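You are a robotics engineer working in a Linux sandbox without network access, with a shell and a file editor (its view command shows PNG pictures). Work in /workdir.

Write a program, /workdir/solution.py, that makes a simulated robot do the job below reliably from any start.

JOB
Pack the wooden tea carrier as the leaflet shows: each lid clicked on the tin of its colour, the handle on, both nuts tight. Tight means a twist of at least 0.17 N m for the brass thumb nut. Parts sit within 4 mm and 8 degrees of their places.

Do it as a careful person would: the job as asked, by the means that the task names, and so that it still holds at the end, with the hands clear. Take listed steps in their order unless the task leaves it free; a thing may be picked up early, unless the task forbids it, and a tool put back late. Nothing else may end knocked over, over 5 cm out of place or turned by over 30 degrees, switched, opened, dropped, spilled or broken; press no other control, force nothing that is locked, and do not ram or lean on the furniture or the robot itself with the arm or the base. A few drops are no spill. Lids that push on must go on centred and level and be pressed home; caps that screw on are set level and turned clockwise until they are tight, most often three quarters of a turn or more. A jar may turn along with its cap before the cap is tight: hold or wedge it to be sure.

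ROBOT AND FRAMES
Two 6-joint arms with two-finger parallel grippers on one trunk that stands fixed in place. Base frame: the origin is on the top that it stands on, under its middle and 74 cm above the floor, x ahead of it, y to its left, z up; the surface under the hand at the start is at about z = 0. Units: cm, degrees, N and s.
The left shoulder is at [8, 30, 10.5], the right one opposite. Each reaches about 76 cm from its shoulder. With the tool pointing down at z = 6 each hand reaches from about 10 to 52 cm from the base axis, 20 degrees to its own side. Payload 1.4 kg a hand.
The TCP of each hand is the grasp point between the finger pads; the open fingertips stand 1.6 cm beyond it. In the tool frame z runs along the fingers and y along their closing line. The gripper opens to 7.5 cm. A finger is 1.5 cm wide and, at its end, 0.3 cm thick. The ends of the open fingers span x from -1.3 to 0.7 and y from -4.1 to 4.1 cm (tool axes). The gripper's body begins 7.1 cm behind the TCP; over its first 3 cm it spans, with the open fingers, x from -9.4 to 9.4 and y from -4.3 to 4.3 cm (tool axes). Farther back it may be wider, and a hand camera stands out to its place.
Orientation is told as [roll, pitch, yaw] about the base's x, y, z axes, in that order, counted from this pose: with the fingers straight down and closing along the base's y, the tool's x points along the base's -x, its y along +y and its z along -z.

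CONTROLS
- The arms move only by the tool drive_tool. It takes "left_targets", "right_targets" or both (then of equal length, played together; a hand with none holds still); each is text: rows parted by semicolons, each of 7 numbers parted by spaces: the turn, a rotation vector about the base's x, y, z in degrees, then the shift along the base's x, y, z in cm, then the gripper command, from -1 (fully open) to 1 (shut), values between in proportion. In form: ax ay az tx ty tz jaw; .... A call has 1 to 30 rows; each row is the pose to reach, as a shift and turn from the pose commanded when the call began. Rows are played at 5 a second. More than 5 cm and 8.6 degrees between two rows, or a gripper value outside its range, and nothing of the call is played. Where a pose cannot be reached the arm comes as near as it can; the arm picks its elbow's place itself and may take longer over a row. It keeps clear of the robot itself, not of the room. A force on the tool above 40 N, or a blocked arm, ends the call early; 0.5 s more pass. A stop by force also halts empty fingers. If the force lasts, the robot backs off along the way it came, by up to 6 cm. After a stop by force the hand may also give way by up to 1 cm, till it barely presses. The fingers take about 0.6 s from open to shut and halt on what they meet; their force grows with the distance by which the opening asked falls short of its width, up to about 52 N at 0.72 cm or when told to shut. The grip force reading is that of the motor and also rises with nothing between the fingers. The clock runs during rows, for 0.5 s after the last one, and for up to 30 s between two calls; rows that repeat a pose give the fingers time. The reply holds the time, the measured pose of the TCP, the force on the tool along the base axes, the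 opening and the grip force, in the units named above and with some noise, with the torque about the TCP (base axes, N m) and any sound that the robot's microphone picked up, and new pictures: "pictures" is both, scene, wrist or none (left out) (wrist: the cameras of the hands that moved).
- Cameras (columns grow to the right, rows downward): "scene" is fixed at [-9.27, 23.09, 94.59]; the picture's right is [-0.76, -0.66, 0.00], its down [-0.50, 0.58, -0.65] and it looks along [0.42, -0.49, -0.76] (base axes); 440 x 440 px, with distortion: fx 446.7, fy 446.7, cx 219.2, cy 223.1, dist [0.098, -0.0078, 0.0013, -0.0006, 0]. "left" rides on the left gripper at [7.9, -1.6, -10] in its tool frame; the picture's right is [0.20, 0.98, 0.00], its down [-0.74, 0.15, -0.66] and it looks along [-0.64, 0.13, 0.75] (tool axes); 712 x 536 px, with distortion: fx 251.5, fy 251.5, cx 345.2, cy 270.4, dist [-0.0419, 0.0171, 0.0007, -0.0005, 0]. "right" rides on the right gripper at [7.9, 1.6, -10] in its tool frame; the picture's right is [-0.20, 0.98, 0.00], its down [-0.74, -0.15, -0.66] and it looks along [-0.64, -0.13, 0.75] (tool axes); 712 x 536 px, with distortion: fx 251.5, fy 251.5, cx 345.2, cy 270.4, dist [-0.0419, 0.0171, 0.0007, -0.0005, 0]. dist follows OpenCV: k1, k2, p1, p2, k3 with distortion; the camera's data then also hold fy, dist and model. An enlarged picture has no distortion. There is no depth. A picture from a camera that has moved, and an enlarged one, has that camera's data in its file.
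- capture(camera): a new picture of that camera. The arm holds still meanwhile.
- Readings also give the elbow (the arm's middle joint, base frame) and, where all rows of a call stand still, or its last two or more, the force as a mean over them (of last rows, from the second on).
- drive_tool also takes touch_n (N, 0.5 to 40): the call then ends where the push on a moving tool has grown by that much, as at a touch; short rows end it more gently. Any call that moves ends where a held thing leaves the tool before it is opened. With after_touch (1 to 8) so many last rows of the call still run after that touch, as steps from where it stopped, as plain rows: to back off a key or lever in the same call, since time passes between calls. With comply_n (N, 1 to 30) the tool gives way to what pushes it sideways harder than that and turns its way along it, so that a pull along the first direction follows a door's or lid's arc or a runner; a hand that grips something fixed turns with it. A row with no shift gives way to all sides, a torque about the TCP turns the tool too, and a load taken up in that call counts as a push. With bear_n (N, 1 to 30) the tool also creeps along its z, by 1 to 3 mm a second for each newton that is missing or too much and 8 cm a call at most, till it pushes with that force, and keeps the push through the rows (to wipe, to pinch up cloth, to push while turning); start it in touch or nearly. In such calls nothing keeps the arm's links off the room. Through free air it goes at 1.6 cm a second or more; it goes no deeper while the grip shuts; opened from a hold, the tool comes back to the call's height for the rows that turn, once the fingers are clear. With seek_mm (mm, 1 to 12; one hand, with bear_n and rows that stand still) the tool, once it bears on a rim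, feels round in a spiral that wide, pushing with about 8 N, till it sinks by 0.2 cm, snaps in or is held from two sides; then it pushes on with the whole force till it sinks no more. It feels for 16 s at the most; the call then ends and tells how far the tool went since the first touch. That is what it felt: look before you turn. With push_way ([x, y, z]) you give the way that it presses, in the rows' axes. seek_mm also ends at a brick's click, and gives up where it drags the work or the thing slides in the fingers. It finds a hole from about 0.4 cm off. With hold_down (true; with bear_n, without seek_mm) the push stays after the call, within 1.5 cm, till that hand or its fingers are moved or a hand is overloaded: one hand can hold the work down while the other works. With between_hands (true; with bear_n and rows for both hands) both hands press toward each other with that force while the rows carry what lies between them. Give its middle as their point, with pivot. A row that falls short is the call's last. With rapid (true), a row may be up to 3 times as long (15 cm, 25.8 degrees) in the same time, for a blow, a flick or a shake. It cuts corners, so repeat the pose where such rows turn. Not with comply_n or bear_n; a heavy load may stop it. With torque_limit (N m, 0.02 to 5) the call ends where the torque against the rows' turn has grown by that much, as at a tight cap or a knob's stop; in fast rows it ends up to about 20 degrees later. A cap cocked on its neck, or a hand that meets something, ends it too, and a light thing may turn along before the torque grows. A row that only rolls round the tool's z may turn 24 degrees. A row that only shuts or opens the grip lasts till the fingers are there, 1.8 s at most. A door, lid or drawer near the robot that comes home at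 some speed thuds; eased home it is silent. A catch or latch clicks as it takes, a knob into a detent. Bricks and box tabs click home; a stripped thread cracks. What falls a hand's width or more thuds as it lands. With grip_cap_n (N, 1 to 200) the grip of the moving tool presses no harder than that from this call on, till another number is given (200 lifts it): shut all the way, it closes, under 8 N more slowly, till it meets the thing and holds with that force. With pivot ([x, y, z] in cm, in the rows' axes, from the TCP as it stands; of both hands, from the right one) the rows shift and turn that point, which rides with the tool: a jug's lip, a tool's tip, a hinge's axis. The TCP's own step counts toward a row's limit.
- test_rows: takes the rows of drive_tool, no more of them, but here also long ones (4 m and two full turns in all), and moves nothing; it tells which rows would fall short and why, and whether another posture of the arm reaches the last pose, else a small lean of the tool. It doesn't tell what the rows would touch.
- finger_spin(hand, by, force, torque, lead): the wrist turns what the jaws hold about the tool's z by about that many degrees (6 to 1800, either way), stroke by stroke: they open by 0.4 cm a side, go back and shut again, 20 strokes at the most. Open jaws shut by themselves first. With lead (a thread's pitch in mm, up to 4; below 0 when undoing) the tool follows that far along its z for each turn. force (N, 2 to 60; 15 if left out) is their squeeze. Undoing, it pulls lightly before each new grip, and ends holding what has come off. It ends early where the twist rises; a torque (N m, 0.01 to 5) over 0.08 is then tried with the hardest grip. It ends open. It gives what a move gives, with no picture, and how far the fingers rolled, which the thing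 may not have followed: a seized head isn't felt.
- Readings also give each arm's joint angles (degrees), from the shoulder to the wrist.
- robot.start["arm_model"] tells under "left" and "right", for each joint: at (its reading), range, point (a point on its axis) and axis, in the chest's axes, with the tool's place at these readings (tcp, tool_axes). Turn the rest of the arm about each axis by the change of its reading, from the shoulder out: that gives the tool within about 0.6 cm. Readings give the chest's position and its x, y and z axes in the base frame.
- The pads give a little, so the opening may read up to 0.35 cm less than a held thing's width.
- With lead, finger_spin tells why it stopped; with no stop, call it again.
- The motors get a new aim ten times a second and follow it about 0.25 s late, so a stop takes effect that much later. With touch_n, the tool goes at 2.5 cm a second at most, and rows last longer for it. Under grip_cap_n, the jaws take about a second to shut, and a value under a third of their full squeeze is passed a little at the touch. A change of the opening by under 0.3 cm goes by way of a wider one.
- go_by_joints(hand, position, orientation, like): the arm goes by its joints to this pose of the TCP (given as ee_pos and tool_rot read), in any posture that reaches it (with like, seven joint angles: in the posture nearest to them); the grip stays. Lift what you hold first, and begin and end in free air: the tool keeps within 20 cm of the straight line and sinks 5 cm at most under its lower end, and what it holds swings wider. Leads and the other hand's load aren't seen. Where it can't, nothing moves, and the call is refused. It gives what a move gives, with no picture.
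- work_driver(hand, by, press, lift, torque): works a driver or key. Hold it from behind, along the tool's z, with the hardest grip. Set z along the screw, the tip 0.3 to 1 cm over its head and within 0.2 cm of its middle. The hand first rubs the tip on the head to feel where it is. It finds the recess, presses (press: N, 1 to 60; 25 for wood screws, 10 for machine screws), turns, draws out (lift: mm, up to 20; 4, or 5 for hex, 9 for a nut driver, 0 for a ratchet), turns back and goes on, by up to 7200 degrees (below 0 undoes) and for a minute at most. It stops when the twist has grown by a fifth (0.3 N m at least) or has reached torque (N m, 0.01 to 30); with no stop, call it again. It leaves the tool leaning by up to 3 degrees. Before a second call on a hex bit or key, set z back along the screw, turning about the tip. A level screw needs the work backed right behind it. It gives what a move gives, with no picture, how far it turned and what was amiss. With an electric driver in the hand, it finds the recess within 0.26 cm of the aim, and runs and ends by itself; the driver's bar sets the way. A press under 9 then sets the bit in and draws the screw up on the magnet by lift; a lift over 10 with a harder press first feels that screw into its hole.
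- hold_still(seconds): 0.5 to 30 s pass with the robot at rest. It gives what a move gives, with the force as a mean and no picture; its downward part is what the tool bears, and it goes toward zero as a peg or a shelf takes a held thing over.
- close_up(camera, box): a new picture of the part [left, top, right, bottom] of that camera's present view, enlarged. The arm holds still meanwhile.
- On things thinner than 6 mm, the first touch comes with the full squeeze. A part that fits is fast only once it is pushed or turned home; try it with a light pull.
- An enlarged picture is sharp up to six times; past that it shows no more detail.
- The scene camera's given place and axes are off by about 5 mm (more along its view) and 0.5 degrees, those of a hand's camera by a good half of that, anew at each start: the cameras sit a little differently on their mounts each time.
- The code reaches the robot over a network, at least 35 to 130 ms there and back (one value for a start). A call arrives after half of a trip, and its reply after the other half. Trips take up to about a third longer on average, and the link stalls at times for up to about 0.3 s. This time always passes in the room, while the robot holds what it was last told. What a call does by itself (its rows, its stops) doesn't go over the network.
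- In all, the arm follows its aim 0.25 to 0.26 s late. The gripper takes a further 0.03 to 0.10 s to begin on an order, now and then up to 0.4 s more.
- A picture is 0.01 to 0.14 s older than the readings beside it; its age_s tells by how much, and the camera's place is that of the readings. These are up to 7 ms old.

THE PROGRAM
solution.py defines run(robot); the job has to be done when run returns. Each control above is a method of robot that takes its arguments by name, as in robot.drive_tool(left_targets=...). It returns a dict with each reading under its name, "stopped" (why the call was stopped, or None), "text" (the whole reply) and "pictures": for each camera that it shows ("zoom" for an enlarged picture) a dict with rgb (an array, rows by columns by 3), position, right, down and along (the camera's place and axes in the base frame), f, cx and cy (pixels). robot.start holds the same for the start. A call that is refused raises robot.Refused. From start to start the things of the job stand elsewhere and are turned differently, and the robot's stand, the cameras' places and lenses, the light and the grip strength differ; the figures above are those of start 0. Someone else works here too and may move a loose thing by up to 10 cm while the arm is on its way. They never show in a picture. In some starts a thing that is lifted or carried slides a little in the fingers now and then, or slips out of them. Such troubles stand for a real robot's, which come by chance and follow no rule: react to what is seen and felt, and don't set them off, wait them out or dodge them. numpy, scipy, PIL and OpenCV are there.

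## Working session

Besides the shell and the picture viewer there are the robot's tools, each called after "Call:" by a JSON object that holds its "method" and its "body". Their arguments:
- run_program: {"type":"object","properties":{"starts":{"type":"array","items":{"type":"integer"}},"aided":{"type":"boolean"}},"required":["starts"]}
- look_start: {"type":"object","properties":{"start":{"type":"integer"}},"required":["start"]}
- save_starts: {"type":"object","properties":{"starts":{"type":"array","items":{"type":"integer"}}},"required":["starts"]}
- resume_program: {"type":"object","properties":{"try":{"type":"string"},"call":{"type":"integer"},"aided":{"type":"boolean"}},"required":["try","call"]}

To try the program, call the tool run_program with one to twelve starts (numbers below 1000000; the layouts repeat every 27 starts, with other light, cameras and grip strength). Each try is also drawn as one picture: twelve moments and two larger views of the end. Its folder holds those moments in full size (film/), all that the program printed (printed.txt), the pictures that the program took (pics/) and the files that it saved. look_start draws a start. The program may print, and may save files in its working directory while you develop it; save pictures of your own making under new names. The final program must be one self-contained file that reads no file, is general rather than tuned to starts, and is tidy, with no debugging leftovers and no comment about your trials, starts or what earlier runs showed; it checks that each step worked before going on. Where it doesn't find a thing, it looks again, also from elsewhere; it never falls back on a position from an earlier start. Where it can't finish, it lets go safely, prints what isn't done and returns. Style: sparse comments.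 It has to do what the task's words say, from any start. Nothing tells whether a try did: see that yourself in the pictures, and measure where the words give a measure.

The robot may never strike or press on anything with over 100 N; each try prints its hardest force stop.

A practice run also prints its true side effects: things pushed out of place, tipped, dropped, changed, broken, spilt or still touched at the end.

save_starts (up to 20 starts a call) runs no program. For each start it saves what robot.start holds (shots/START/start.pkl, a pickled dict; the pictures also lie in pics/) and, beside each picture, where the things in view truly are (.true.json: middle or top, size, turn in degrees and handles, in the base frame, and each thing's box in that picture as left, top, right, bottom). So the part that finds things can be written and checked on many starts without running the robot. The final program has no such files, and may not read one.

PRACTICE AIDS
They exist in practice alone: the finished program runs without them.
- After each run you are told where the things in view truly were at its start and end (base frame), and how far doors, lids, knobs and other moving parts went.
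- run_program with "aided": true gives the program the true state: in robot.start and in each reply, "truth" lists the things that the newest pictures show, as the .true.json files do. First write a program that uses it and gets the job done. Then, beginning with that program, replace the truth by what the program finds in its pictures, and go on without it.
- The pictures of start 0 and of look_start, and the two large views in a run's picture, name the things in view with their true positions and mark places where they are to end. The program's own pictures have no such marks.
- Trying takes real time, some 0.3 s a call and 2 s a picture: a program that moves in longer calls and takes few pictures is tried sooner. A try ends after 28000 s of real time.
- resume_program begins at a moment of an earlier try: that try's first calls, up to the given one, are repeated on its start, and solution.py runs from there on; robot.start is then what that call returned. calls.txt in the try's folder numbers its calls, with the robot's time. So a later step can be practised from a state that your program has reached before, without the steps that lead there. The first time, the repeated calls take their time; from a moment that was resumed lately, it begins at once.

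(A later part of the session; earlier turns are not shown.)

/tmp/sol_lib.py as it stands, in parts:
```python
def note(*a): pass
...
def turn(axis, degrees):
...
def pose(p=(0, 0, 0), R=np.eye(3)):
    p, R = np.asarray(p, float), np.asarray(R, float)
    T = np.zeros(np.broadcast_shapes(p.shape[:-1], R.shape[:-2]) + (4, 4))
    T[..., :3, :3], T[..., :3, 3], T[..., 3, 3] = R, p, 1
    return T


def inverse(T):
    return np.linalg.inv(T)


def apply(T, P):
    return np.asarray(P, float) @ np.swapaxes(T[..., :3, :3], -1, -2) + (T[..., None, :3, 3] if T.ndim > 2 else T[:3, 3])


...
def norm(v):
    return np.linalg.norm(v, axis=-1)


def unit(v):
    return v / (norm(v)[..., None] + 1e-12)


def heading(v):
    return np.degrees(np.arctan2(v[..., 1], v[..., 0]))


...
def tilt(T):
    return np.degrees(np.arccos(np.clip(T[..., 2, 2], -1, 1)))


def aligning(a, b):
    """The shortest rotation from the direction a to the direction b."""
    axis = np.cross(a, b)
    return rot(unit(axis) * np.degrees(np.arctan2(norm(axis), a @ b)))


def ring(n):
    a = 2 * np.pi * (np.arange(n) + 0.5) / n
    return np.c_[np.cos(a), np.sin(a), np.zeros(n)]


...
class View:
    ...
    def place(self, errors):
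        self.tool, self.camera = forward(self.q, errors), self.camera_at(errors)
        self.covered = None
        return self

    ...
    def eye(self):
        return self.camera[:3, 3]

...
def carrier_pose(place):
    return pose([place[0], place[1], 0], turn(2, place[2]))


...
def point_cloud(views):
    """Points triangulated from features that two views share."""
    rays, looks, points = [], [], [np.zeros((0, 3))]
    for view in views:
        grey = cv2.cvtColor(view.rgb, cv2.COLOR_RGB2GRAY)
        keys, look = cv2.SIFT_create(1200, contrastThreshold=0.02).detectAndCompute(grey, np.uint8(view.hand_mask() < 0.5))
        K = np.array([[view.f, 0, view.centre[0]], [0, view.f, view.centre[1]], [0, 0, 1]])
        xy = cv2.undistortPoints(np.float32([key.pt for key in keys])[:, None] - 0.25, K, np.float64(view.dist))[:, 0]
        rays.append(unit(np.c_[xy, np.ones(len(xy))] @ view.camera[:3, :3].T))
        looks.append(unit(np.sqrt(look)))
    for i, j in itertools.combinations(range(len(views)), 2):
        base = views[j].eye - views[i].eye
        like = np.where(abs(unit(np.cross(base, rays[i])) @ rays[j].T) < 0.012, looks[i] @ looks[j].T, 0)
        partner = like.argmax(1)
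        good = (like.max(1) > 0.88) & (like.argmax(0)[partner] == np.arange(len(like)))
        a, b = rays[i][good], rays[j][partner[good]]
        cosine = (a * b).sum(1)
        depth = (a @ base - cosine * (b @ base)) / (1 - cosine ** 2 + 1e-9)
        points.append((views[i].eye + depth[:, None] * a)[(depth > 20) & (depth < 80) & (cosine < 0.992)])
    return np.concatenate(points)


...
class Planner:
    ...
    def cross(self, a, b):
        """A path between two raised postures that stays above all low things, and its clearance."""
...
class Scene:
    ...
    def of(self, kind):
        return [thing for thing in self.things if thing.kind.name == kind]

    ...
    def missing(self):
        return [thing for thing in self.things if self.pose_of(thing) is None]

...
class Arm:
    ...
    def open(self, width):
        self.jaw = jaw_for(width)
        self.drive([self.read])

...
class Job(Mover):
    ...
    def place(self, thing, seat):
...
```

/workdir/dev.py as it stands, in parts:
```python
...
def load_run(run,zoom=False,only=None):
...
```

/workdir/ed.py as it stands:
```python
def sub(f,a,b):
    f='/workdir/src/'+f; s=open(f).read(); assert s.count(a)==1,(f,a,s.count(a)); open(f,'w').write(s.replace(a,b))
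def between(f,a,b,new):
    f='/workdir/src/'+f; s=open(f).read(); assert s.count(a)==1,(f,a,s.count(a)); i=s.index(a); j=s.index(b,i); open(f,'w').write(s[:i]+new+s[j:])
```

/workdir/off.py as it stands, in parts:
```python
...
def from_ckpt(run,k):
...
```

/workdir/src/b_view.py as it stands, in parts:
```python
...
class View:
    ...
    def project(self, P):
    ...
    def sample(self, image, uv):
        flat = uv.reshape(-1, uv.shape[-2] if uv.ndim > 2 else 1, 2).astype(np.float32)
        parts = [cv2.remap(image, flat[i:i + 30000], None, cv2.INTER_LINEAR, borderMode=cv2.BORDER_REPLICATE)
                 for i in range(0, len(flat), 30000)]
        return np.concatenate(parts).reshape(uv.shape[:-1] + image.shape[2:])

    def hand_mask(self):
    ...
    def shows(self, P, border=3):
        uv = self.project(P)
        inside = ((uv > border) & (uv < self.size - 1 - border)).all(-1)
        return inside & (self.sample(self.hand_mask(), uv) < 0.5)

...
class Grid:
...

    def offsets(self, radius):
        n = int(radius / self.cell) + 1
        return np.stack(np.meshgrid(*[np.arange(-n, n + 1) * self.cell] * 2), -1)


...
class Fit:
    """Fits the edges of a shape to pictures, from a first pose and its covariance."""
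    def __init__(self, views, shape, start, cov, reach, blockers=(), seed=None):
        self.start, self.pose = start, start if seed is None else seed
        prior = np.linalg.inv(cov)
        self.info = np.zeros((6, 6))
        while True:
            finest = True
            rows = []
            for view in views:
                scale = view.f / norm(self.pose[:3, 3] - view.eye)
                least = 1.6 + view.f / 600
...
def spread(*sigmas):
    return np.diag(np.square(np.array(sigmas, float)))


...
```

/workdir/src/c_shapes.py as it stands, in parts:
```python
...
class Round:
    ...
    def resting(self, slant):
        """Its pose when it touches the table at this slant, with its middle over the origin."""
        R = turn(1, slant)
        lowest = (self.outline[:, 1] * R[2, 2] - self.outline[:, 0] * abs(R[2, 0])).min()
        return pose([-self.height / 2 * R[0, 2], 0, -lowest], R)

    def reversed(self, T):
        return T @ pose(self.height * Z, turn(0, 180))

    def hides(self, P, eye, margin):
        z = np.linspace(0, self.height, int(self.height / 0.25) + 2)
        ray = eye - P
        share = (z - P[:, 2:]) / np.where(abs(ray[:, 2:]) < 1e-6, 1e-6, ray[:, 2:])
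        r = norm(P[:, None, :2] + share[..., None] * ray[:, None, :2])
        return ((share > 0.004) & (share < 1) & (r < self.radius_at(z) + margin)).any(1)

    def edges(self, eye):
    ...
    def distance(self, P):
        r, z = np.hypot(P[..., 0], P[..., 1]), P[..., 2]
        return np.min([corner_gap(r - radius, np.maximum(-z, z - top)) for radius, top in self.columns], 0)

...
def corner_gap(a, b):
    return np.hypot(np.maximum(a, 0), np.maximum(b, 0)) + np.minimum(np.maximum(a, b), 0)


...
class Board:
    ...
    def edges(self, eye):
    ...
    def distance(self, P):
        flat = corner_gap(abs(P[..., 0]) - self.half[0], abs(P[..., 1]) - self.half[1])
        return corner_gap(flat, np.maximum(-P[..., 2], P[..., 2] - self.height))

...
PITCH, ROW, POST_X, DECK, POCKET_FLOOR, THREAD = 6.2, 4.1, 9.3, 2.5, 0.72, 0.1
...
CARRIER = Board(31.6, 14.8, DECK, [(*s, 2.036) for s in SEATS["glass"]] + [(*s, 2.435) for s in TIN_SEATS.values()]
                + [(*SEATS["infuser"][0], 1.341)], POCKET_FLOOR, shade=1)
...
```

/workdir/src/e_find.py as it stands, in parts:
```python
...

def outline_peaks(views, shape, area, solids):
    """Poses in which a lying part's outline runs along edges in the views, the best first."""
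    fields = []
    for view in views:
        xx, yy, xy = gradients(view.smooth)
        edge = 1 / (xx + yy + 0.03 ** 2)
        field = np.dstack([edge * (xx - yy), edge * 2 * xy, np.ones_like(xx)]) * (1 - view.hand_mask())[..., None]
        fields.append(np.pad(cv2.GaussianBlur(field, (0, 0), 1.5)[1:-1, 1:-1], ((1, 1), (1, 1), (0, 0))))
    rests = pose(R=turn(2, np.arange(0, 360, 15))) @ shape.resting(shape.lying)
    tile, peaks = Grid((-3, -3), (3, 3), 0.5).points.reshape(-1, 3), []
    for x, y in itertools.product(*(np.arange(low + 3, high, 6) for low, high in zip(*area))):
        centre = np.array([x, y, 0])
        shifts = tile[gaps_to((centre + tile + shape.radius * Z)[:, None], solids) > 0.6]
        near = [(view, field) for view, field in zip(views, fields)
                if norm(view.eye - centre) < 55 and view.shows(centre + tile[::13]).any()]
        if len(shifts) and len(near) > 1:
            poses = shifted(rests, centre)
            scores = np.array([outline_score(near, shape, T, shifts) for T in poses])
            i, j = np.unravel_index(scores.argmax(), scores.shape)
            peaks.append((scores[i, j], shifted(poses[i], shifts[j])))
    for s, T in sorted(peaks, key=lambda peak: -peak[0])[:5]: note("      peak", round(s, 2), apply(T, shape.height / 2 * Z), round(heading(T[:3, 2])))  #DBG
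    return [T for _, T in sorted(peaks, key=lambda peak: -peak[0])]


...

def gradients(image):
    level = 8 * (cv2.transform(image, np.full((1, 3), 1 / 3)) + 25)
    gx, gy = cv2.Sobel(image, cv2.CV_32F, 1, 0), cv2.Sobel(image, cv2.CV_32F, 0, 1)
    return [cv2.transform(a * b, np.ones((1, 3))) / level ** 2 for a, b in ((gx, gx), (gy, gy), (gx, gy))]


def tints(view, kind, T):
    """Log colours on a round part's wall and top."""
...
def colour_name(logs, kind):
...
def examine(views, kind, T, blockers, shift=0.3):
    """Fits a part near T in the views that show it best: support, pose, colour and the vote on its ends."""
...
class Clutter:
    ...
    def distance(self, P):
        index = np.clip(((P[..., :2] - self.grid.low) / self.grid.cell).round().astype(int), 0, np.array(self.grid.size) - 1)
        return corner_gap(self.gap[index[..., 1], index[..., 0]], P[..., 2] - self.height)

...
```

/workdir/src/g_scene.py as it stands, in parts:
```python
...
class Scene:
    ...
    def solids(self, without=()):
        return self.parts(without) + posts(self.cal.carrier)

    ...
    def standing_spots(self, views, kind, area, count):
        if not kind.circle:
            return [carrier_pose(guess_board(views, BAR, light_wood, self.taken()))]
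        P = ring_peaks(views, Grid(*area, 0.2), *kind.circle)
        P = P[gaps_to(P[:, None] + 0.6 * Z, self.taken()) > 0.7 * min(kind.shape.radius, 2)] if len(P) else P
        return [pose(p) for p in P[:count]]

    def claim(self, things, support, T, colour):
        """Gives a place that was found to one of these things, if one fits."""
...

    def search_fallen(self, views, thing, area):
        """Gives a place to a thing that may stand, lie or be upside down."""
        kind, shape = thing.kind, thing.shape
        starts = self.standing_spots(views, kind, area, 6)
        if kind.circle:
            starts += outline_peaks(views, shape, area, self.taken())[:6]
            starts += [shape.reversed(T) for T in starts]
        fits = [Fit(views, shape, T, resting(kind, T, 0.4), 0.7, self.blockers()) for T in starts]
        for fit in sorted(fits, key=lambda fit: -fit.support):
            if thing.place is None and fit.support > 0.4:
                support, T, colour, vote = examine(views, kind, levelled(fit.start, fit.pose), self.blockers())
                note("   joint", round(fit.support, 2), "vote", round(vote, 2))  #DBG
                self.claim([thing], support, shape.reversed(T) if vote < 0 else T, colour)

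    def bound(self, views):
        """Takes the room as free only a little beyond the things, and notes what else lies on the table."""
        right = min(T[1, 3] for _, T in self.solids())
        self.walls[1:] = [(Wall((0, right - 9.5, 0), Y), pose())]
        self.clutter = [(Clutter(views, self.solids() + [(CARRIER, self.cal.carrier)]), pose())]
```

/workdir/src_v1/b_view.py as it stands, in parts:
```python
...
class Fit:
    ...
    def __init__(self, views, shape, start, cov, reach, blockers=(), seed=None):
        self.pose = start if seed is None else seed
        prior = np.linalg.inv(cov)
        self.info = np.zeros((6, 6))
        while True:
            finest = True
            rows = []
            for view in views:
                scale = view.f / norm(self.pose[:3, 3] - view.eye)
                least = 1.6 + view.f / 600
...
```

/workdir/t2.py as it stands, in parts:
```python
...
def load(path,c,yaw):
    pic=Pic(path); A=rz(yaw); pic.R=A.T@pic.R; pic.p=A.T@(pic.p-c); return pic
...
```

Call:
{"method": "run_program", "body": {"starts": [55], "aided": true}}

```text
start 55: the program ran to its end; ended at 1905 s after 592 calls; force stops 0; side effects: none; picture: runs/025_start55/film.png
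truly, at the start (base frame, cm): wooden tea carrier middle [23.9, -30.5, 6.5], turned -96.0 degrees; tea glass middle [38.1, -4.3, 3.8], turned -114.0 degrees; tea glass middle [41.4, -22.3, 3.8], turned -61.0 degrees; tea glass middle [48.9, -18.2, 3.8], turned 0.0 degrees; tea glass middle [52.7, -35.4, 3.8], turned 115.0 degrees; tea glass middle [39.3, -32.4, 3.8], turned -13.0 degrees; tea glass middle [48.7, -26.8, 3.8], turned -87.0 degrees; red tin middle [45.4, -67.8, 2.9], turned -84.0 degrees; blue tin middle [5.3, -46.9, 2.9], turned -114.0 degrees; green tin middle [36.7, -69.9, 2.9], turned 96.0 degrees; yellow tin middle [43.5, -54.1, 2.9], turned -85.0 degrees; tea infuser middle [52.2, -55.1, 3.9], turned -21.0 degrees; wooden handle bar middle [33.5, -10.0, 0.7], turned 0.0 degrees; red lid middle [34.5, -52.1, 0.6], turned -78.0 degrees; blue lid middle [58.1, -62.5, 0.6], turned -49.0 degrees; green lid middle [15.0, -67.3, 0.6], turned 128.0 degrees
truly, at the end (base frame, cm): wooden tea carrier middle [23.9, -30.5, 6.5], turned -96.0 degrees; tea glass middle [35.8, -7.1, 2.7], turned -84.0 degrees; tea glass middle [19.9, -30.0, 4.6], turned -97.0 degrees; tea glass middle [20.5, -23.9, 4.6], turned 107.0 degrees; tea glass middle [21.1, -17.7, 4.6], turned 109.0 degrees; tea glass middle [28.6, -24.9, 4.6], turned -5.0 degrees; tea glass middle [28.0, -31.0, 4.6], turned -63.0 degrees; red tin middle [45.4, -67.8, 2.9], turned -84.0 degrees; blue tin middle [5.3, -46.9, 2.9], turned -114.0 degrees; green tin middle [36.7, -69.9, 2.9], turned 96.0 degrees; yellow tin middle [43.5, -54.1, 2.9], turned -85.0 degrees; tea infuser middle [24.2, -27.3, 4.7], turned -171.0 degrees; wooden handle bar middle [33.5, -10.0, 0.7], turned 0.0 degrees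; red lid middle [34.5, -52.1, 0.6], turned -78.0 degrees; blue lid middle [58.1, -62.5, 0.6], turned -49.0 degrees; green lid middle [15.0, -67.3, 0.6], turned 128.0 degrees
dropped on purpose
dropped on purpose
dropped on purpose
the way isn't clear
the glass isn't where it was
the glass wasn't found
the glass wasn't found
the glass wasn't found
the glass wasn't found
too many tries have failed
not done: red tin, green tin, blue tin, yellow tin, red lid, green lid, blue lid, yellow lid, glass, handle, nut, nut
calls 593 shots 202 cpu 1493
```

```bash
cd /workdir && cat > nt.sh <<'E'
#!/bin/bash
# key lines of a run's notes
grep -nE "DROPPED|MISHAP|CHECKPOINT|^pick|^put|^set down|righting|joint |  cand .*0\.[6-9]|regrip|shut|Traceback|heard|stopped|seated" $1/notes.txt | sed -n "${2:-1},${3:-\$}p" | cut -c1-${W:-170}
E
chmod +x nt.sh; awk '/DROPPED/{f=1} f' runs/025_start55/notes.txt | grep -vE "settle|near |lower|cross gap| end #|peak|cand .* 0\.[0-5]" | cut -c1-200 | head -90
```

```text
DROPPED infuser [ 45.37 -44.16  20.36]
MISHAP dropped on purpose
CHECKPOINT 1 call 49 done 0
   joint 0.69 vote 0
   cand infuser [ 45.43 -46.97   1.26] 90 -160 0.79 black
   righting [0.   0.   0.27 0.91 1.92 9.   9.   9.   9.   9.   9.   9.   9.   9.   9.   9.   9.   9.   9.   9.   9.   9.   9.   9.   2.49 0.91 0.27 0.   0.   0.  ] [ inf  inf  inf  inf  inf  inf  inf 
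pick infuser [ 45.43 -46.97] cost 0.88 q [-35.  13. 119.  21.  65. -52.] [-34.   7.  92.  53.  65. -51.]
   locate #21 infuser 0.85 [ 0.14  0.07  0.   -0.   -0.   -0.01] vote 0
   locate #21 infuser 0.85 [ 0.15  0.08  0.   -0.   -0.   -0.02] vote 0
   locate #22 infuser 0.8 [ 0.05 -0.04  0.    0.    0.   -0.17] vote 0
   shut 2.42 16.1 [ 0.01  0.08 -0.03  0.15  0.03  0.23]
set down 0 [0. 0. 0.] 200 0.38
put infuser cost 0.38 q [-94.  27. 113.  68.  43.  52.] [-93.  14. 102.  87.  43.  52.]
   grip #23 1.0 75 [-0.08 -0.02 -0.05 -0.06  0.3  -0.  ]
   carrier #23 0.93 963 [ 0.05  0.21  0.25  0.41  0.06 -0.07] [0.02 0.06 0.05 0.12 0.15 0.09]
put infuser cost 0.39 q [-94.  26. 114.  68.  43.  52.] [-93.  13. 103.  87.  43.  53.]
   grip #24 0.97 73 [-0.01  0.   -0.03 -0.1  -0.1  -0.  ]
fetch infuser picks [0.   0.   0.   0.   0.   0.   0.   0.01 0.21 0.44 0.89] puts [0.31 0.85 1.41 2.02 3.52 3.   3.39 3.89 4.41 1.24 2.33] 0 0.0
pick infuser [ 19.62 -54.46] cost 0.0 q [-61.  13. 106.  60.  90.   0.] [-60.  12.  81.  86.  90.   1.]
   locate #25 infuser 0.77 [ 0.2 -0.   0.   0.   0.   0. ] vote 0
   locate #25 infuser 0.78 [ 0.2 -0.   0.   0.   0.   0. ] vote 0
   locate #26 infuser 0.87 [ 0.02 -0.15  0.    0.    0.   -0.  ] vote 0
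   shut 2.39 15.6 [-0.03  0.03 -0.03 -0.1  -0.06 -0.1 ]
put infuser cost 0.31 q [ -0. -11. 129.  61.  90.  36.] [ -0. -12. 105.  86.  90.  36.]
   grip #27 0.95 72 [-0.02 -0.12  0.09  0.07 -0.22 -0.  ]
   carrier #27 0.93 756 [ 0.01  0.05  0.05  0.05 -0.04  0.13] [0.02 0.01 0.03 0.1  0.15 0.09]
put infuser cost 0.3 q [ -0. -10. 129.  61.  89.  36.] [ -0. -11. 105.  86.  89.  36.]
   grip #28 0.92 70 [-0.02 -0.02  0.06  0.06  0.27  0.  ]
   carrier #28 0.98 670 [ 0.1  -0.01  0.06  0.05 -0.06  0.03] [0.01 0.01 0.02 0.06 0.12 0.06]
   grip #29 0.85 41 [ 0.02 -0.    0.02  0.02  0.29 -0.  ]
   carrier #29 0.93 627 [ 0.07 -0.04  0.02  0.05 -0.05 -0.1 ] [0.01 0.01 0.01 0.05 0.1  0.06]
   inserted [ 0.04 -0.04  0.08] 0.5
   carrier #30 0.94 784 [-0.01  0.04  0.03  0.04 -0.01  0.05] [0.02 0.01 0.03 0.1  0.13 0.08]
   seated #30 0.81 91 [ 0.04  0.01 -0.09  0.11 -0.35  0.  ]
CHECKPOINT 2 call 96 done 1
fetch glass picks [0.17 0.   0.   0.   0.   0.01 0.01 0.01 0.01 0.53 0.6 ] puts [ 0.51  0.99  1.23  1.8   2.42  3.79  4.26  5.66 10.14  2.33  4.12] 0 0.17
pick glass [ 39.03 -32.64] cost 0.17 q [-4. 24. 88. 68. 89. -4.] [-4. 22. 69. 86. 89. -4.]
   locate #31 glass 0.78 [ 0.06 -0.02  0.    0.    0.   -0.  ] vote 0
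   locate #32 glass 0.86 [-0.04  0.03  0.    0.    0.   -0.  ] vote 0
   shut 4.39 15.3 [-0.08 -0.04 -0.09 -0.11 -0.13  0.12]
put glass cost 0.51 q [  2. -20. 132.  68.  89.  -7.] [  2. -22. 112.  87.  89.  -7.]
   >> call 116 drive_tool t 234.3 [37.45, -32.16, 18.83] [2.3, -0.5, 0.7] | heard: thud
DROPPED glass [ 37.02 -32.32  18.93]
MISHAP dropped on purpose
CHECKPOINT 3 call 119 done 1
   joint 0.78 vote 0
   cand glass [ 39.94 -42.84   1.87] 86 -15 0.85 yellow
fetch glass picks [0.49 0.16 0.08 0.01 0.01 0.07 0.04 0.03 0.04 0.9  0.47] puts [ 0.51  0.99  1.23  1.8   2.42  3.79  4.26  5.66 10.14  2.33  4.12] 0 0.16
pick glass [ 41.17 -22.48] cost 0.49 q [ 15.  29.  81.  70.  89. -30.] [ 15.  26.  63.  86.  89. -30.]
   locate #36 glass 0.76 [ 0.09 -0.01  0.    0.    0.    0.  ] vote 0
   locate #37 glass 0.8 [0.03 0.03 0.   0.   0.   0.  ] vote 0
   shut 4.36 15.8 [ 0.09  0.    0.02  0.24 -0.47  0.12]
put glass cost 0.45 q [  2. -20. 131.  68.  89.  -7.] [  2. -21. 111.  87.  89.  -7.]
   grip #38 0.92 117 [ 0.1   0.16 -0.15 -0.52  0.12 -0.  ]
   carrier #38 0.91 802 [-0.02  0.   -0.02 -0.02  0.06  0.05] [0.02 0.01 0.03 0.11 0.15 0.11]
put glass cost 0.49 q [  2. -20. 132.  68.  90.  -7.] [  2. -21. 111.  87.  90.  -7.]
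   grip #39 0.92 116 [ 0.02  0.   -0.03  0.02 -0.   -0.  ]
   carrier #39 0.94 710 [ 0.03 -0.   -0.02 -0.04  0.07 -0.01] [0.02 0.01 0.02 0.1  0.14 0.1 ]
   grip #40 0.9 75 [ 0.06  0.01 -0.07 -0.06  0.15  0.  ]
   carrier #40 0.92 711 [-0.05  0.01 -0.03  0.    0.1   0.02] [0.02 0.01 0.01 0.08 0.13 0.1 ]
   inserted [0.01 0.01 0.07] 0.1
   carrier #41 0.93 872 [-0.03 -0.01  0.   -0.01  0.03  0.02] [0.02 0.01 0.03 0.11 0.14 0.11]
   seated #41 0.85 103 [ 0.08  0.03 -0.05 -0.01  0.09  0.  ]
CHECKPOINT 4 call 162 done 2
fetch glass picks [0.61 0.28 0.   0.   0.   0.   0.   0.   0.   0.75 0.69] puts [1.01 1.43 4.3  4.86 3.78 4.41 4.69 6.1  6.98 2.81 4.2 ] 0 0.0
pick glass [38.05 -4.43] cost 0.61 q [38. 44. 57. 79. 89.  1.] [38. 35. 48. 86. 89.  1.]
   locate #42 glass 0.85 [0.1  0.06 0.   0.   0.   0.  ] vote 0
   locate #43 glass 0.83 [-0.02 -0.06  0.    0.    0.    0.  ] vote 0
   shut 4.47 16.3 [ 0.07  0.07 -0.01 -0.12 -0.08  0.21]
put glass cost 0.85 q [ 26. -15. 128.  67.  89. -13.] [ 26. -15. 108.  87.  89. -13.]
   >> call 180 drive_tool t 340.0 [36.47, -7.26, 29.75] [-1.7, 0.2, -2.9] | heard: thud
DROPPED glass [36.14 -7.58 29.58]
MISHAP dropped on purpose
CHECKPOINT 5 call 183 done 2
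   joint 0.42 vote 0
   joint 0.46 vote 0
   cand glass [ 47.67 -26.84   1.87] 86 -9 0.71 None
   joint 0.44 vote 0
   cand glass [39.89 -4.23  1.87] 86 -142 0.63 yellow
fetch glass picks [0.66 0.47 0.26 0.12 0.13 0.12 0.11 0.11 0.1  0.87 0.99] puts [1.01 1.43 4.3  4.86 3.78 4.41 4.69 6.1  6.98 2.81 4.2 ] 0 0.66
pick glass [ 48.5  -27.07] cost 0.66 q [-1. 43. 58. 79. 89. 52.] [-1. 36. 48. 86. 89. 52.]
   locate #56 glass 0.64 [0.15 0.08 0.   0.   0.   0.  ] vote 0
   locate #56 glass 0.66 [0.15 0.08 0.   0.   0.   0.  ] vote 0
   locate #57 glass 0.84 [-0.   -0.02  0.    0.    0.    0.  ] vote 0
   shut 4.47 16.3 [ 0.1   0.03 -0.03  0.04 -0.13  0.01]
put glass cost 1.25 q [ 27. -16. 128.  67.  89. -19.] [ 27. -16. 109.  86.  89. -19.]
MISHAP the way isn't clear
set down 0 [0. 0. 0.] 200 0.0
put glass cost 0.0 q [-61.  12. 103.  64.  90.   0.] [-60.  12.  81.  86.  90.   0.]
   grip #58 0.89 116 [ 0.07 -0.08 -0.21  0.12  0.22 -0.  ]
```

View /workdir/runs/025_start55/film.png

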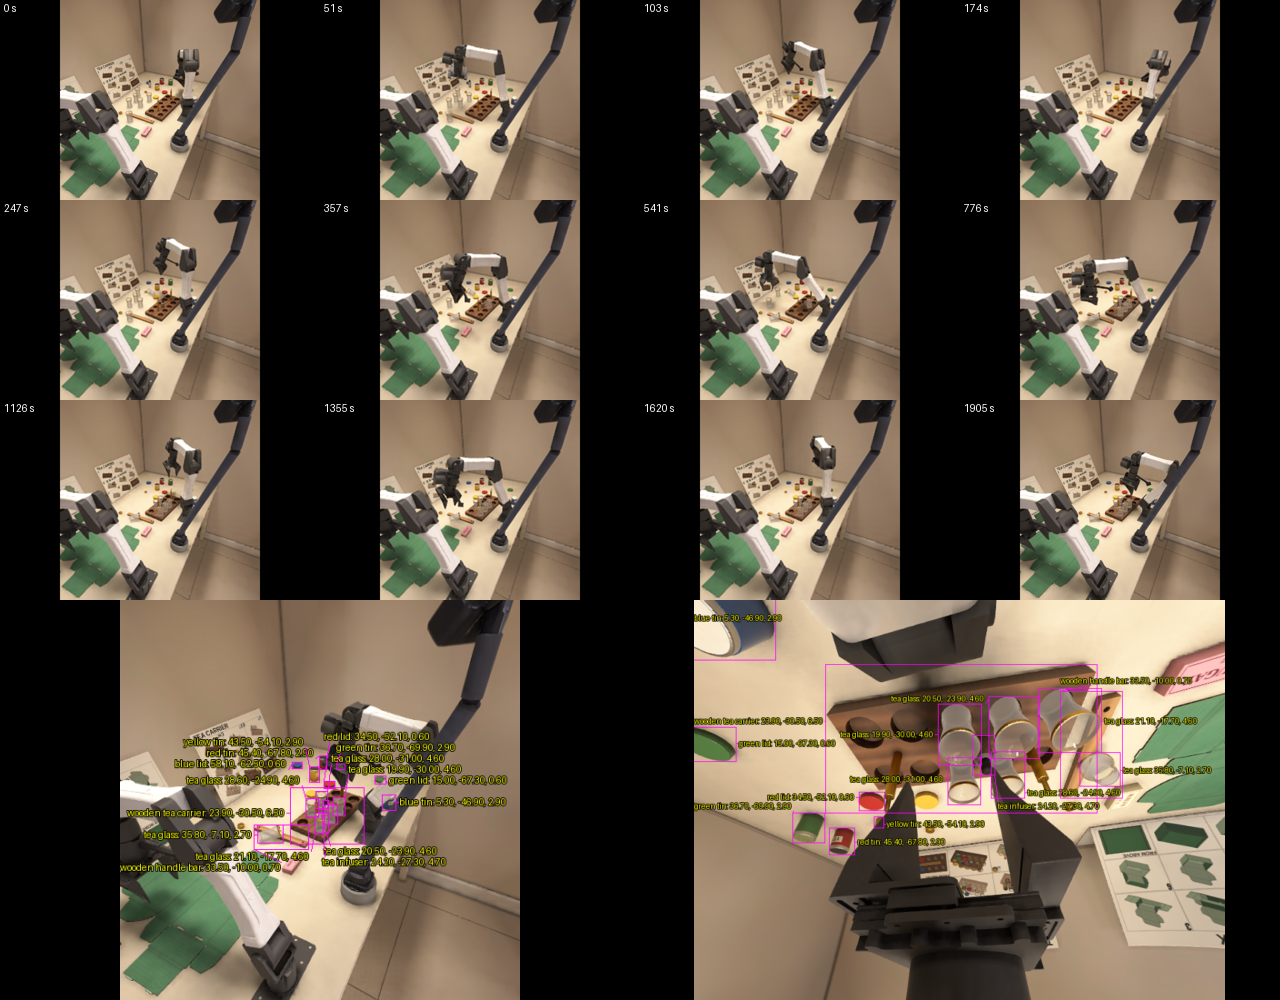

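```bash
cd /workdir && python3 - <<'E'
from ed import *
between('e_find.py','def outline_peaks','def gradients','''class Outlines:
    """Scores many poses (middle and axis) of a round part by the edges that the views show along its outline."""

    def __init__(self, views, shape):
        self.views, self.shape, self.fields, sides = views, shape, [], []
        middle = shape.height / 2 * Z
        for angle in range(0, 181, 4):
            P, tangent, _, weight = shape.edges(middle + 30 * turn(1, angle) @ Z)
            some = np.searchsorted(np.cumsum(weight), (np.arange(30) + 0.5) / 30 * weight.sum())
            sides.append(np.r_[P[some], P[some] + 0.05 * tangent[some]] - middle)
        self.sides = np.array(sides)
        for view in views:
            xx, yy, xy = gradients(view.smooth)
            edge = 1 / (xx + yy + 0.03 ** 2)
            field = np.dstack([edge * (yy - xx), -edge * 2 * xy, np.ones_like(xx)]) * (1 - view.hand_mask())[..., None]
            self.fields.append(field)

    def score(self, middles, axes, blur):
        total, seen = np.zeros((2, len(axes)))
        for view, field in zip(self.views, self.fields):
            field = np.pad(cv2.GaussianBlur(field, (0, 0), blur)[1:-1, 1:-1], ((1, 1), (1, 1), (0, 0)))
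            for part in np.array_split(np.arange(len(axes)), len(axes) // 500 + 1):
                toward = unit(view.eye - middles[part])
                side = np.cross(axes[part], toward)
                angle = np.degrees(np.arctan2(norm(side), (axes[part] * toward).sum(1)))
                frames = np.stack([np.cross(unit(side), axes[part]), unit(side), axes[part]], 1)
                uv = view.project(middles[part, None] + self.sides[np.int32(angle / 4 + 0.5)] @ frames)
                u, v = np.moveaxis(uv[:, 30:] - uv[:, :30], -1, 0)
                a, b, valid = np.moveaxis(view.sample(field, uv[:, :30]), -1, 0)
                total[part] += ((a * (u * u - v * v) + 2 * b * u * v) / (u * u + v * v + 1e-9)).mean(1)
                seen[part] += valid.mean(1)
        return total / (seen + 0.7)

    def peaks(self, grid, floor):
        """Distinct poses that fit well, the best first, out of many that rest on the floor heights over the grid."""
        rng, shape, spots = np.random.default_rng(0), self.shape, grid.points.reshape(-1, 3)
        spots = spots[sum(view.shows(spots) & (norm(spots - view.eye) < 55) for view in self.views) > 1]
        middles = np.repeat(spots, 16, 0)
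        slants = np.degrees(np.arccos(rng.uniform(-1, 1, len(middles))))
        slants[::3], slants[1::16], slants[2::16] = shape.lying, 0, 180
        R = turn(2, rng.uniform(0, 360, len(middles))) @ turn(1, slants)
        middles[:, 2] = -np.inf
        for point in np.r_[shape.radius * ring(8), shape.radius * ring(8) + shape.height * Z, [0 * Z]]:
            offset = R @ (point - shape.height / 2 * Z)
            middles[:, 2] = np.maximum(middles[:, 2], grid.lookup(floor, middles + offset) - offset[:, 2])
        axes = R[..., 2]
        best = np.argsort(-self.score(middles, axes, 2.5))[:2000]
        middles, axes = middles[best], axes[best]
        for step, count in ((0.25, 1000), (0.18, 500), (0.12, 300), (0.08, 300)):
            shifts, swings = rng.normal(0, step, (2, 12, len(axes), 3)) * np.sign(np.arange(12))[:, None, None]
            middles, axes = middles + shifts, unit(axes + swings * 2 / shape.reach)
            scores = self.score(middles.reshape(-1, 3), axes.reshape(-1, 3), 8 * step).reshape(12, -1)
            best = np.argsort(-scores.max(0))[:count]
            middles, axes = (column[scores.argmax(0)[best], best] for column in (middles, axes))
            top = scores.max(0)[best]  #DBG
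        for i, (middle, axis) in enumerate(zip(middles, axes)):
            if not ((norm(middles[:i] - middle) < 1.2) & (abs(axes[:i] @ axis) > 0.9)).any():
                note("      peak", i, round(top[i], 2), middle, axis)  #DBG
                yield pose(middle - shape.height / 2 * axis, aligning(Z, axis))


''')
sub('b_view.py','''    def offsets(self, radius):''','''    def lookup(self, values, P):
        index = np.clip(((P[..., :2] - self.low) / self.cell).round().astype(int), 0, np.array(self.size) - 1)
        return values[index[..., 1], index[..., 0]]

    def offsets(self, radius):''')
sub('e_find.py','''        index = np.clip(((P[..., :2] - self.grid.low) / self.grid.cell).round().astype(int), 0, np.array(self.grid.size) - 1)
        return corner_gap(self.gap[index[..., 1], index[..., 0]], P[..., 2] - self.height)''','''        return corner_gap(self.grid.lookup(self.gap, P), P[..., 2] - self.height)''')
between('g_scene.py','    def search_fallen','    def bound','''    def floor(self, grid):
        """The heights on which a falling part would land; what stands out counts as a little slimmer than it is."""
        P = apply(inverse(self.cal.carrier), grid.points)
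        pocket = np.min([norm(P[..., :2] - (x, y)) - r for x, y, r in CARRIER.pockets], 0) < 0.4
        heights = (CARRIER.distance(P + Z) < -0.3) * np.where(pocket, POCKET_FLOOR, DECK)
        for shape, T in self.solids():
            near = norm(grid.points[..., :2] - T[:2, 3]) < shape.reach
            for z in np.arange(0.6, T[2, 3] + shape.reach, 0.3):
                inside = shape.distance(apply(inverse(T), grid.points[near] + z * Z)) < -0.4
                heights[near] = np.maximum(heights[near], inside * (z + 0.55))
        return heights

    def search_fallen(self, views, thing, area):
        """Gives a place to a thing that may stand, lie, lean on something or be upside down."""
        kind, shape, blockers = thing.kind, thing.shape, self.blockers()
        starts = self.standing_spots(views, kind, area, 3)
        if kind.circle:
            grid = Grid(*area, 0.35)
            peaks = Outlines(views, shape).peaks(grid, self.floor(grid))
            starts = (S for T in itertools.chain(starts, peaks) for S in (T, shape.reversed(T))
                      if colour_name(np.concatenate([tints(view, kind, S) for view in views]), kind) == thing.colour)
        fits = [Fit(views, shape, T, spread(.4, .4, .4, 6, 6, 6), 0.6, blockers) for T in itertools.islice(starts, 14)]
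        for fit in sorted(fits, key=lambda fit: -fit.support):
            if thing.place is None and fit.support > 0.45:
                support, T, colour, vote = examine(views, kind, shape.settled(fit.pose), blockers)
                note("   joint", round(fit.support, 2), fit.pose[:3, 3], round(tilt(fit.pose)), "vote", round(vote, 2))  #DBG
                self.claim([thing], support, shape.reversed(T) if vote < 0 else T, colour)

''')
sub('b_view.py','self.start, self.pose = start, start if seed is None else seed','self.pose = start if seed is None else seed')
sub('c_shapes.py','''    def reversed(self, T):''','''    def settled(self, T):
        """T, or the pose at rest on the bare table if that is nearly the same."""
        slant = min((0, self.lying, 180), key=lambda slant: abs(slant - tilt(T)))
        middle = apply(T, self.height / 2 * Z)
        rest = pose(middle * [1, 1, 0], turn(2, heading(T[:3, 2]))) @ self.resting(slant)
        near = abs(apply(rest, self.height / 2 * Z)[2] - middle[2]) < 0.5 and abs(slant - tilt(T)) * self.reach < 45
        return rest if near else T

    def reversed(self, T):''')
sub('c_shapes.py','''    def hides(self, P, eye, margin):
        out = np.zeros(len(P), bool)
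        for z in (0, self.height / 2''','''    def settled(self, T):
        return carrier_pose([*T[:2, 3], heading(T[:3, 0])]) if abs(T[2, 3]) < 0.5 and tilt(T) < 4 else T

    def hides(self, P, eye, margin):
        out = np.zeros(len(P), bool)
        for z in (0, self.height / 2''')
E
python3 build.py; grep -nE "DROPPED|CHECKPOINT" runs/025_start55/notes.txt | head -12 | cut -c1-80;  grep -E -A3 "slipped" runs/023_start58/notes.txt runs/023_start66/notes.txt | grep -E "CHECK|slipped"; python3 - <<'E'
import pickle
for run,calls in (('023_start58',(255,350)),('023_start66',(424,)),('025_start55',(49,119,183))):
    L=pickle.load(open('/workdir/runs/'+run+'/log.pkl','rb'))
    for c in calls: print(run,c,[e['pictures']['right']['number'] for e in L[c:] if 'right' in e['pictures']][:3])
L=pickle.load(open('/workdir/runs/025_start55/log.pkl','rb'))
print([t for e in L[183:200] for t in e.get('truth',[]) if t['tilt']>5][-1])
E
```

```text
188:CHECKPOINT 0 call 32 done 0
208:DROPPED infuser [ 45.37 -44.16  20.36]
210:CHECKPOINT 1 call 49 done 0
281:CHECKPOINT 2 call 96 done 1
300:DROPPED glass [ 37.02 -32.32  18.93]
302:CHECKPOINT 3 call 119 done 1
350:CHECKPOINT 4 call 162 done 2
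365:DROPPED glass [36.14 -7.58 29.58]
367:CHECKPOINT 5 call 183 done 2
439:CHECKPOINT 6 call 238 done 2
470:CHECKPOINT 7 call 266 done 3
506:CHECKPOINT 8 call 290 done 4
runs/023_start58/notes.txt:MISHAP the red tin slipped out
runs/023_start58/notes.txt-CHECKPOINT 8 call 255 done 7
runs/023_start58/notes.txt:MISHAP the yellow tin slipped out
runs/023_start58/notes.txt-CHECKPOINT 12 call 350 done 10
runs/023_start66/notes.txt:MISHAP the red tin slipped out
runs/023_start66/notes.txt-CHECKPOINT 10 call 425 done 7Traceback (most recent call last):
  File "<stdin>", line 4, in <module>
KeyError: 'number'
```

```bash
cd /workdir && cat > fall.py <<'E'
from off import *
import sol_lib
def case(run,k,n=3):
    run='runs/'+run; c=pickle.load(open(run+'/ckpt.pkl','rb'))[k]; job=from_ckpt(run,k); sc=job.scene; sc.walls=sc.walls[:2]
    L=pickle.load(open(run+'/log.pkl','rb')); idx=[e['call'] for e in L if 'right' in e['pictures']]
    base=pickle.load(open(run+'/ckpt.pkl','rb'))[0]['call'] if 'mount' in L[0] else 0
    if run.startswith('runs/024'): first=18+5*(k-1)
    else: first=next(i for i,x in enumerate(idx) if x>c['call']-base)
    L,V=load_run(run,only=set(range(first,first+n))); V=[v.place(sc.cal.errors) for v in V if v]
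    for i,v in enumerate(V): v.number=first+i
    return job,V
CASES=[('024_start2',1,'glass'),('024_start2',3,'blue tin'),('024_start2',4,'green tin'),('024_start2',5,'infuser'),('024_start2',6,'green lid'),('024_start2',7,'red lid'),('024_start2',9,'nut'),('024_start2',10,'nut'),
('024_start21',1,'glass'),('024_start21',3,'blue tin'),('024_start21',4,'red tin'),('024_start21',5,'infuser'),('024_start21',7,'yellow lid'),('024_start21',8,'blue lid'),('024_start21',9,'nut'),('024_start21',10,'nut'),
('023_start58',8,'red tin'),('023_start58',12,'yellow tin'),('023_start66',10,'red tin'),('025_start55',1,'infuser'),('025_start55',3,'glass'),('025_start55',5,'glass')]
def trial(run,k,name,verbose=False,plan=False):
    job,V=case(run,k); sc=job.scene; th=min([t for t in sc.missing() if t.name==name],key=lambda t:norm(t.last-V[0].eye[:2]))
    if (run,k)==('024_start21',10): [t for t in sc.of('nut') if t is not th][0].place=pose([34.4,-10.9,0])
    out=[]; sol_lib.note=lambda *a: out.append(a)
    t=time.time(); sc.search_fallen(V,th,(th.last-18,th.last+18)); t=time.time()-t; T=th.place
    if verbose:
        for a in out:
            if 'end' not in a[0]: print(*a)
    print(run,k,name,'%.0fs'%t,None if T is None else (apply(T,th.shape.height/2*Z).round(1),round(tilt(T)),round(heading(T[:3,2]))),'joint',[a[1] for a in out if 'joint' in a[0]],[a[5] for a in out if 'cand' in a[0]],flush=True)
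    return job,V,th
if __name__=='__main__':
    for i in (map(int,sys.argv[1:]) if sys.argv[1:] else range(len(CASES))): trial(*CASES[i],verbose=len(sys.argv)==2)
E
(python3 fall.py $(seq 0 10) > /tmp/a.txt &) ; python3 fall.py $(seq 11 21) > /tmp/b.txt; sleep 15; cat /tmp/a.txt /tmp/b.txt | sed 's/np.float64//g; s/array//'; python3 - <<'E'
import pickle
L=pickle.load(open('/workdir/runs/025_start55/log.pkl','rb'))
print([t for e in L[183:200] for t in e.get('truth',[]) if t['tilt']>5 and t['centre'][1]>-15][-1])
E
```

```text
024_start2 1 glass 13s (([ 26.1, -66.9,   2.1]), 86, -91) joint [(0.81)] [(0.87)]
024_start2 3 blue tin 9s (([ 18.2, -55.6,   2.4]), 90, -81) joint [(0.78)] [(0.78)]
024_start2 4 green tin 10s (([ 13.9, -78. ,   2.4]), 90, -77) joint [(0.74)] [(0.84)]
024_start2 5 infuser 9s (([ 48. , -10.6,   1.3]), 90, 70) joint [(0.63)] [(0.73)]
024_start2 6 green lid 9s (([ 10.8, -60.5,   0.6]), 180, -57) joint [(0.67)] [(0.75)]
024_start2 7 red lid 10s (([ 45.7, -46.1,   0.6]), 0, 0) joint [(0.87)] [(0.91)]
024_start2 9 nut 9s (([35.6, -6.5,  1.2]), 90, -137) joint [(0.68)] [(0.69)]
024_start2 10 nut 8s (([ 34.8, -61.6,   0.7]), 0, -100) joint [(0.91)] [(0.97)]
024_start21 1 glass 10s (([ 35.4, -52.2,   2.1]), 86, -61) joint [(0.81)] [(0.88)]
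024_start21 3 blue tin 9s (([ 29. , -48.9,   2.4]), 90, -20) joint [(0.82)] [(0.8)]
024_start21 4 red tin 8s (([ 35.2, -77.2,   2.4]), 90, 97) joint [(0.83)] [(0.84)]
024_start21 5 infuser 11s (([ 46.7, -18.4,   1.3]), 90, 25) joint [(0.81)] [(0.9)]
024_start21 7 yellow lid 9s (([ 37.9, -29.4,   0.6]), 180, 102) joint [(0.72)] [(0.74)]
024_start21 8 blue lid 11s (([ 39.6, -29.2,   1.4]), 24, 6) joint [(0.82)] [(0.85)]
024_start21 9 nut 11s (([ 34.3, -11. ,   0.7]), 0, -44) joint [(0.92)] [(0.92)]
024_start21 10 nut 10s (([ 34.8, -16.3,   0.7]), 180, -13) joint [(0.92)] [(0.96)]
023_start58 8 red tin 10s (([ 12.8, -70.6,   2.8]), 0, 0) joint [(0.89)] [(0.93)]
023_start58 12 yellow tin 12s (([ 10.9, -61.1,   2.4]), 90, -143) joint [(0.76)] [(0.85)]
023_start66 10 red tin 10s None joint [(0.57), (0.53), (0.45), (0.45)] [(0.57), (0.64), (0.54), (0.52)]
025_start55 1 infuser 10s (([ 41.8, -48.2,   1.3]), 90, -159) joint [(0.73)] [(0.76)]
025_start55 3 glass 11s (([ 43.6, -43.8,   2.1]), 86, -15) joint [(0.92), (0.85), (0.82), (0.8), (0.78)] [(0.92), (0.93), (0.92), (0.88), (0.86)]
025_start55 5 glass 9s (([35.7, -7.2,  2.8]), 76, -141) joint [(0.94), (0.83)] [(0.95), (0.87)]
{'name': 'tea glass', 'centre': [35.8, -7.1, 2.7], 'size': [4.7, 4.7, 7.7], 'yaw': -84.0, 'tilt': 75, 'foot_top_z': [-1.3, 6.6]}
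```

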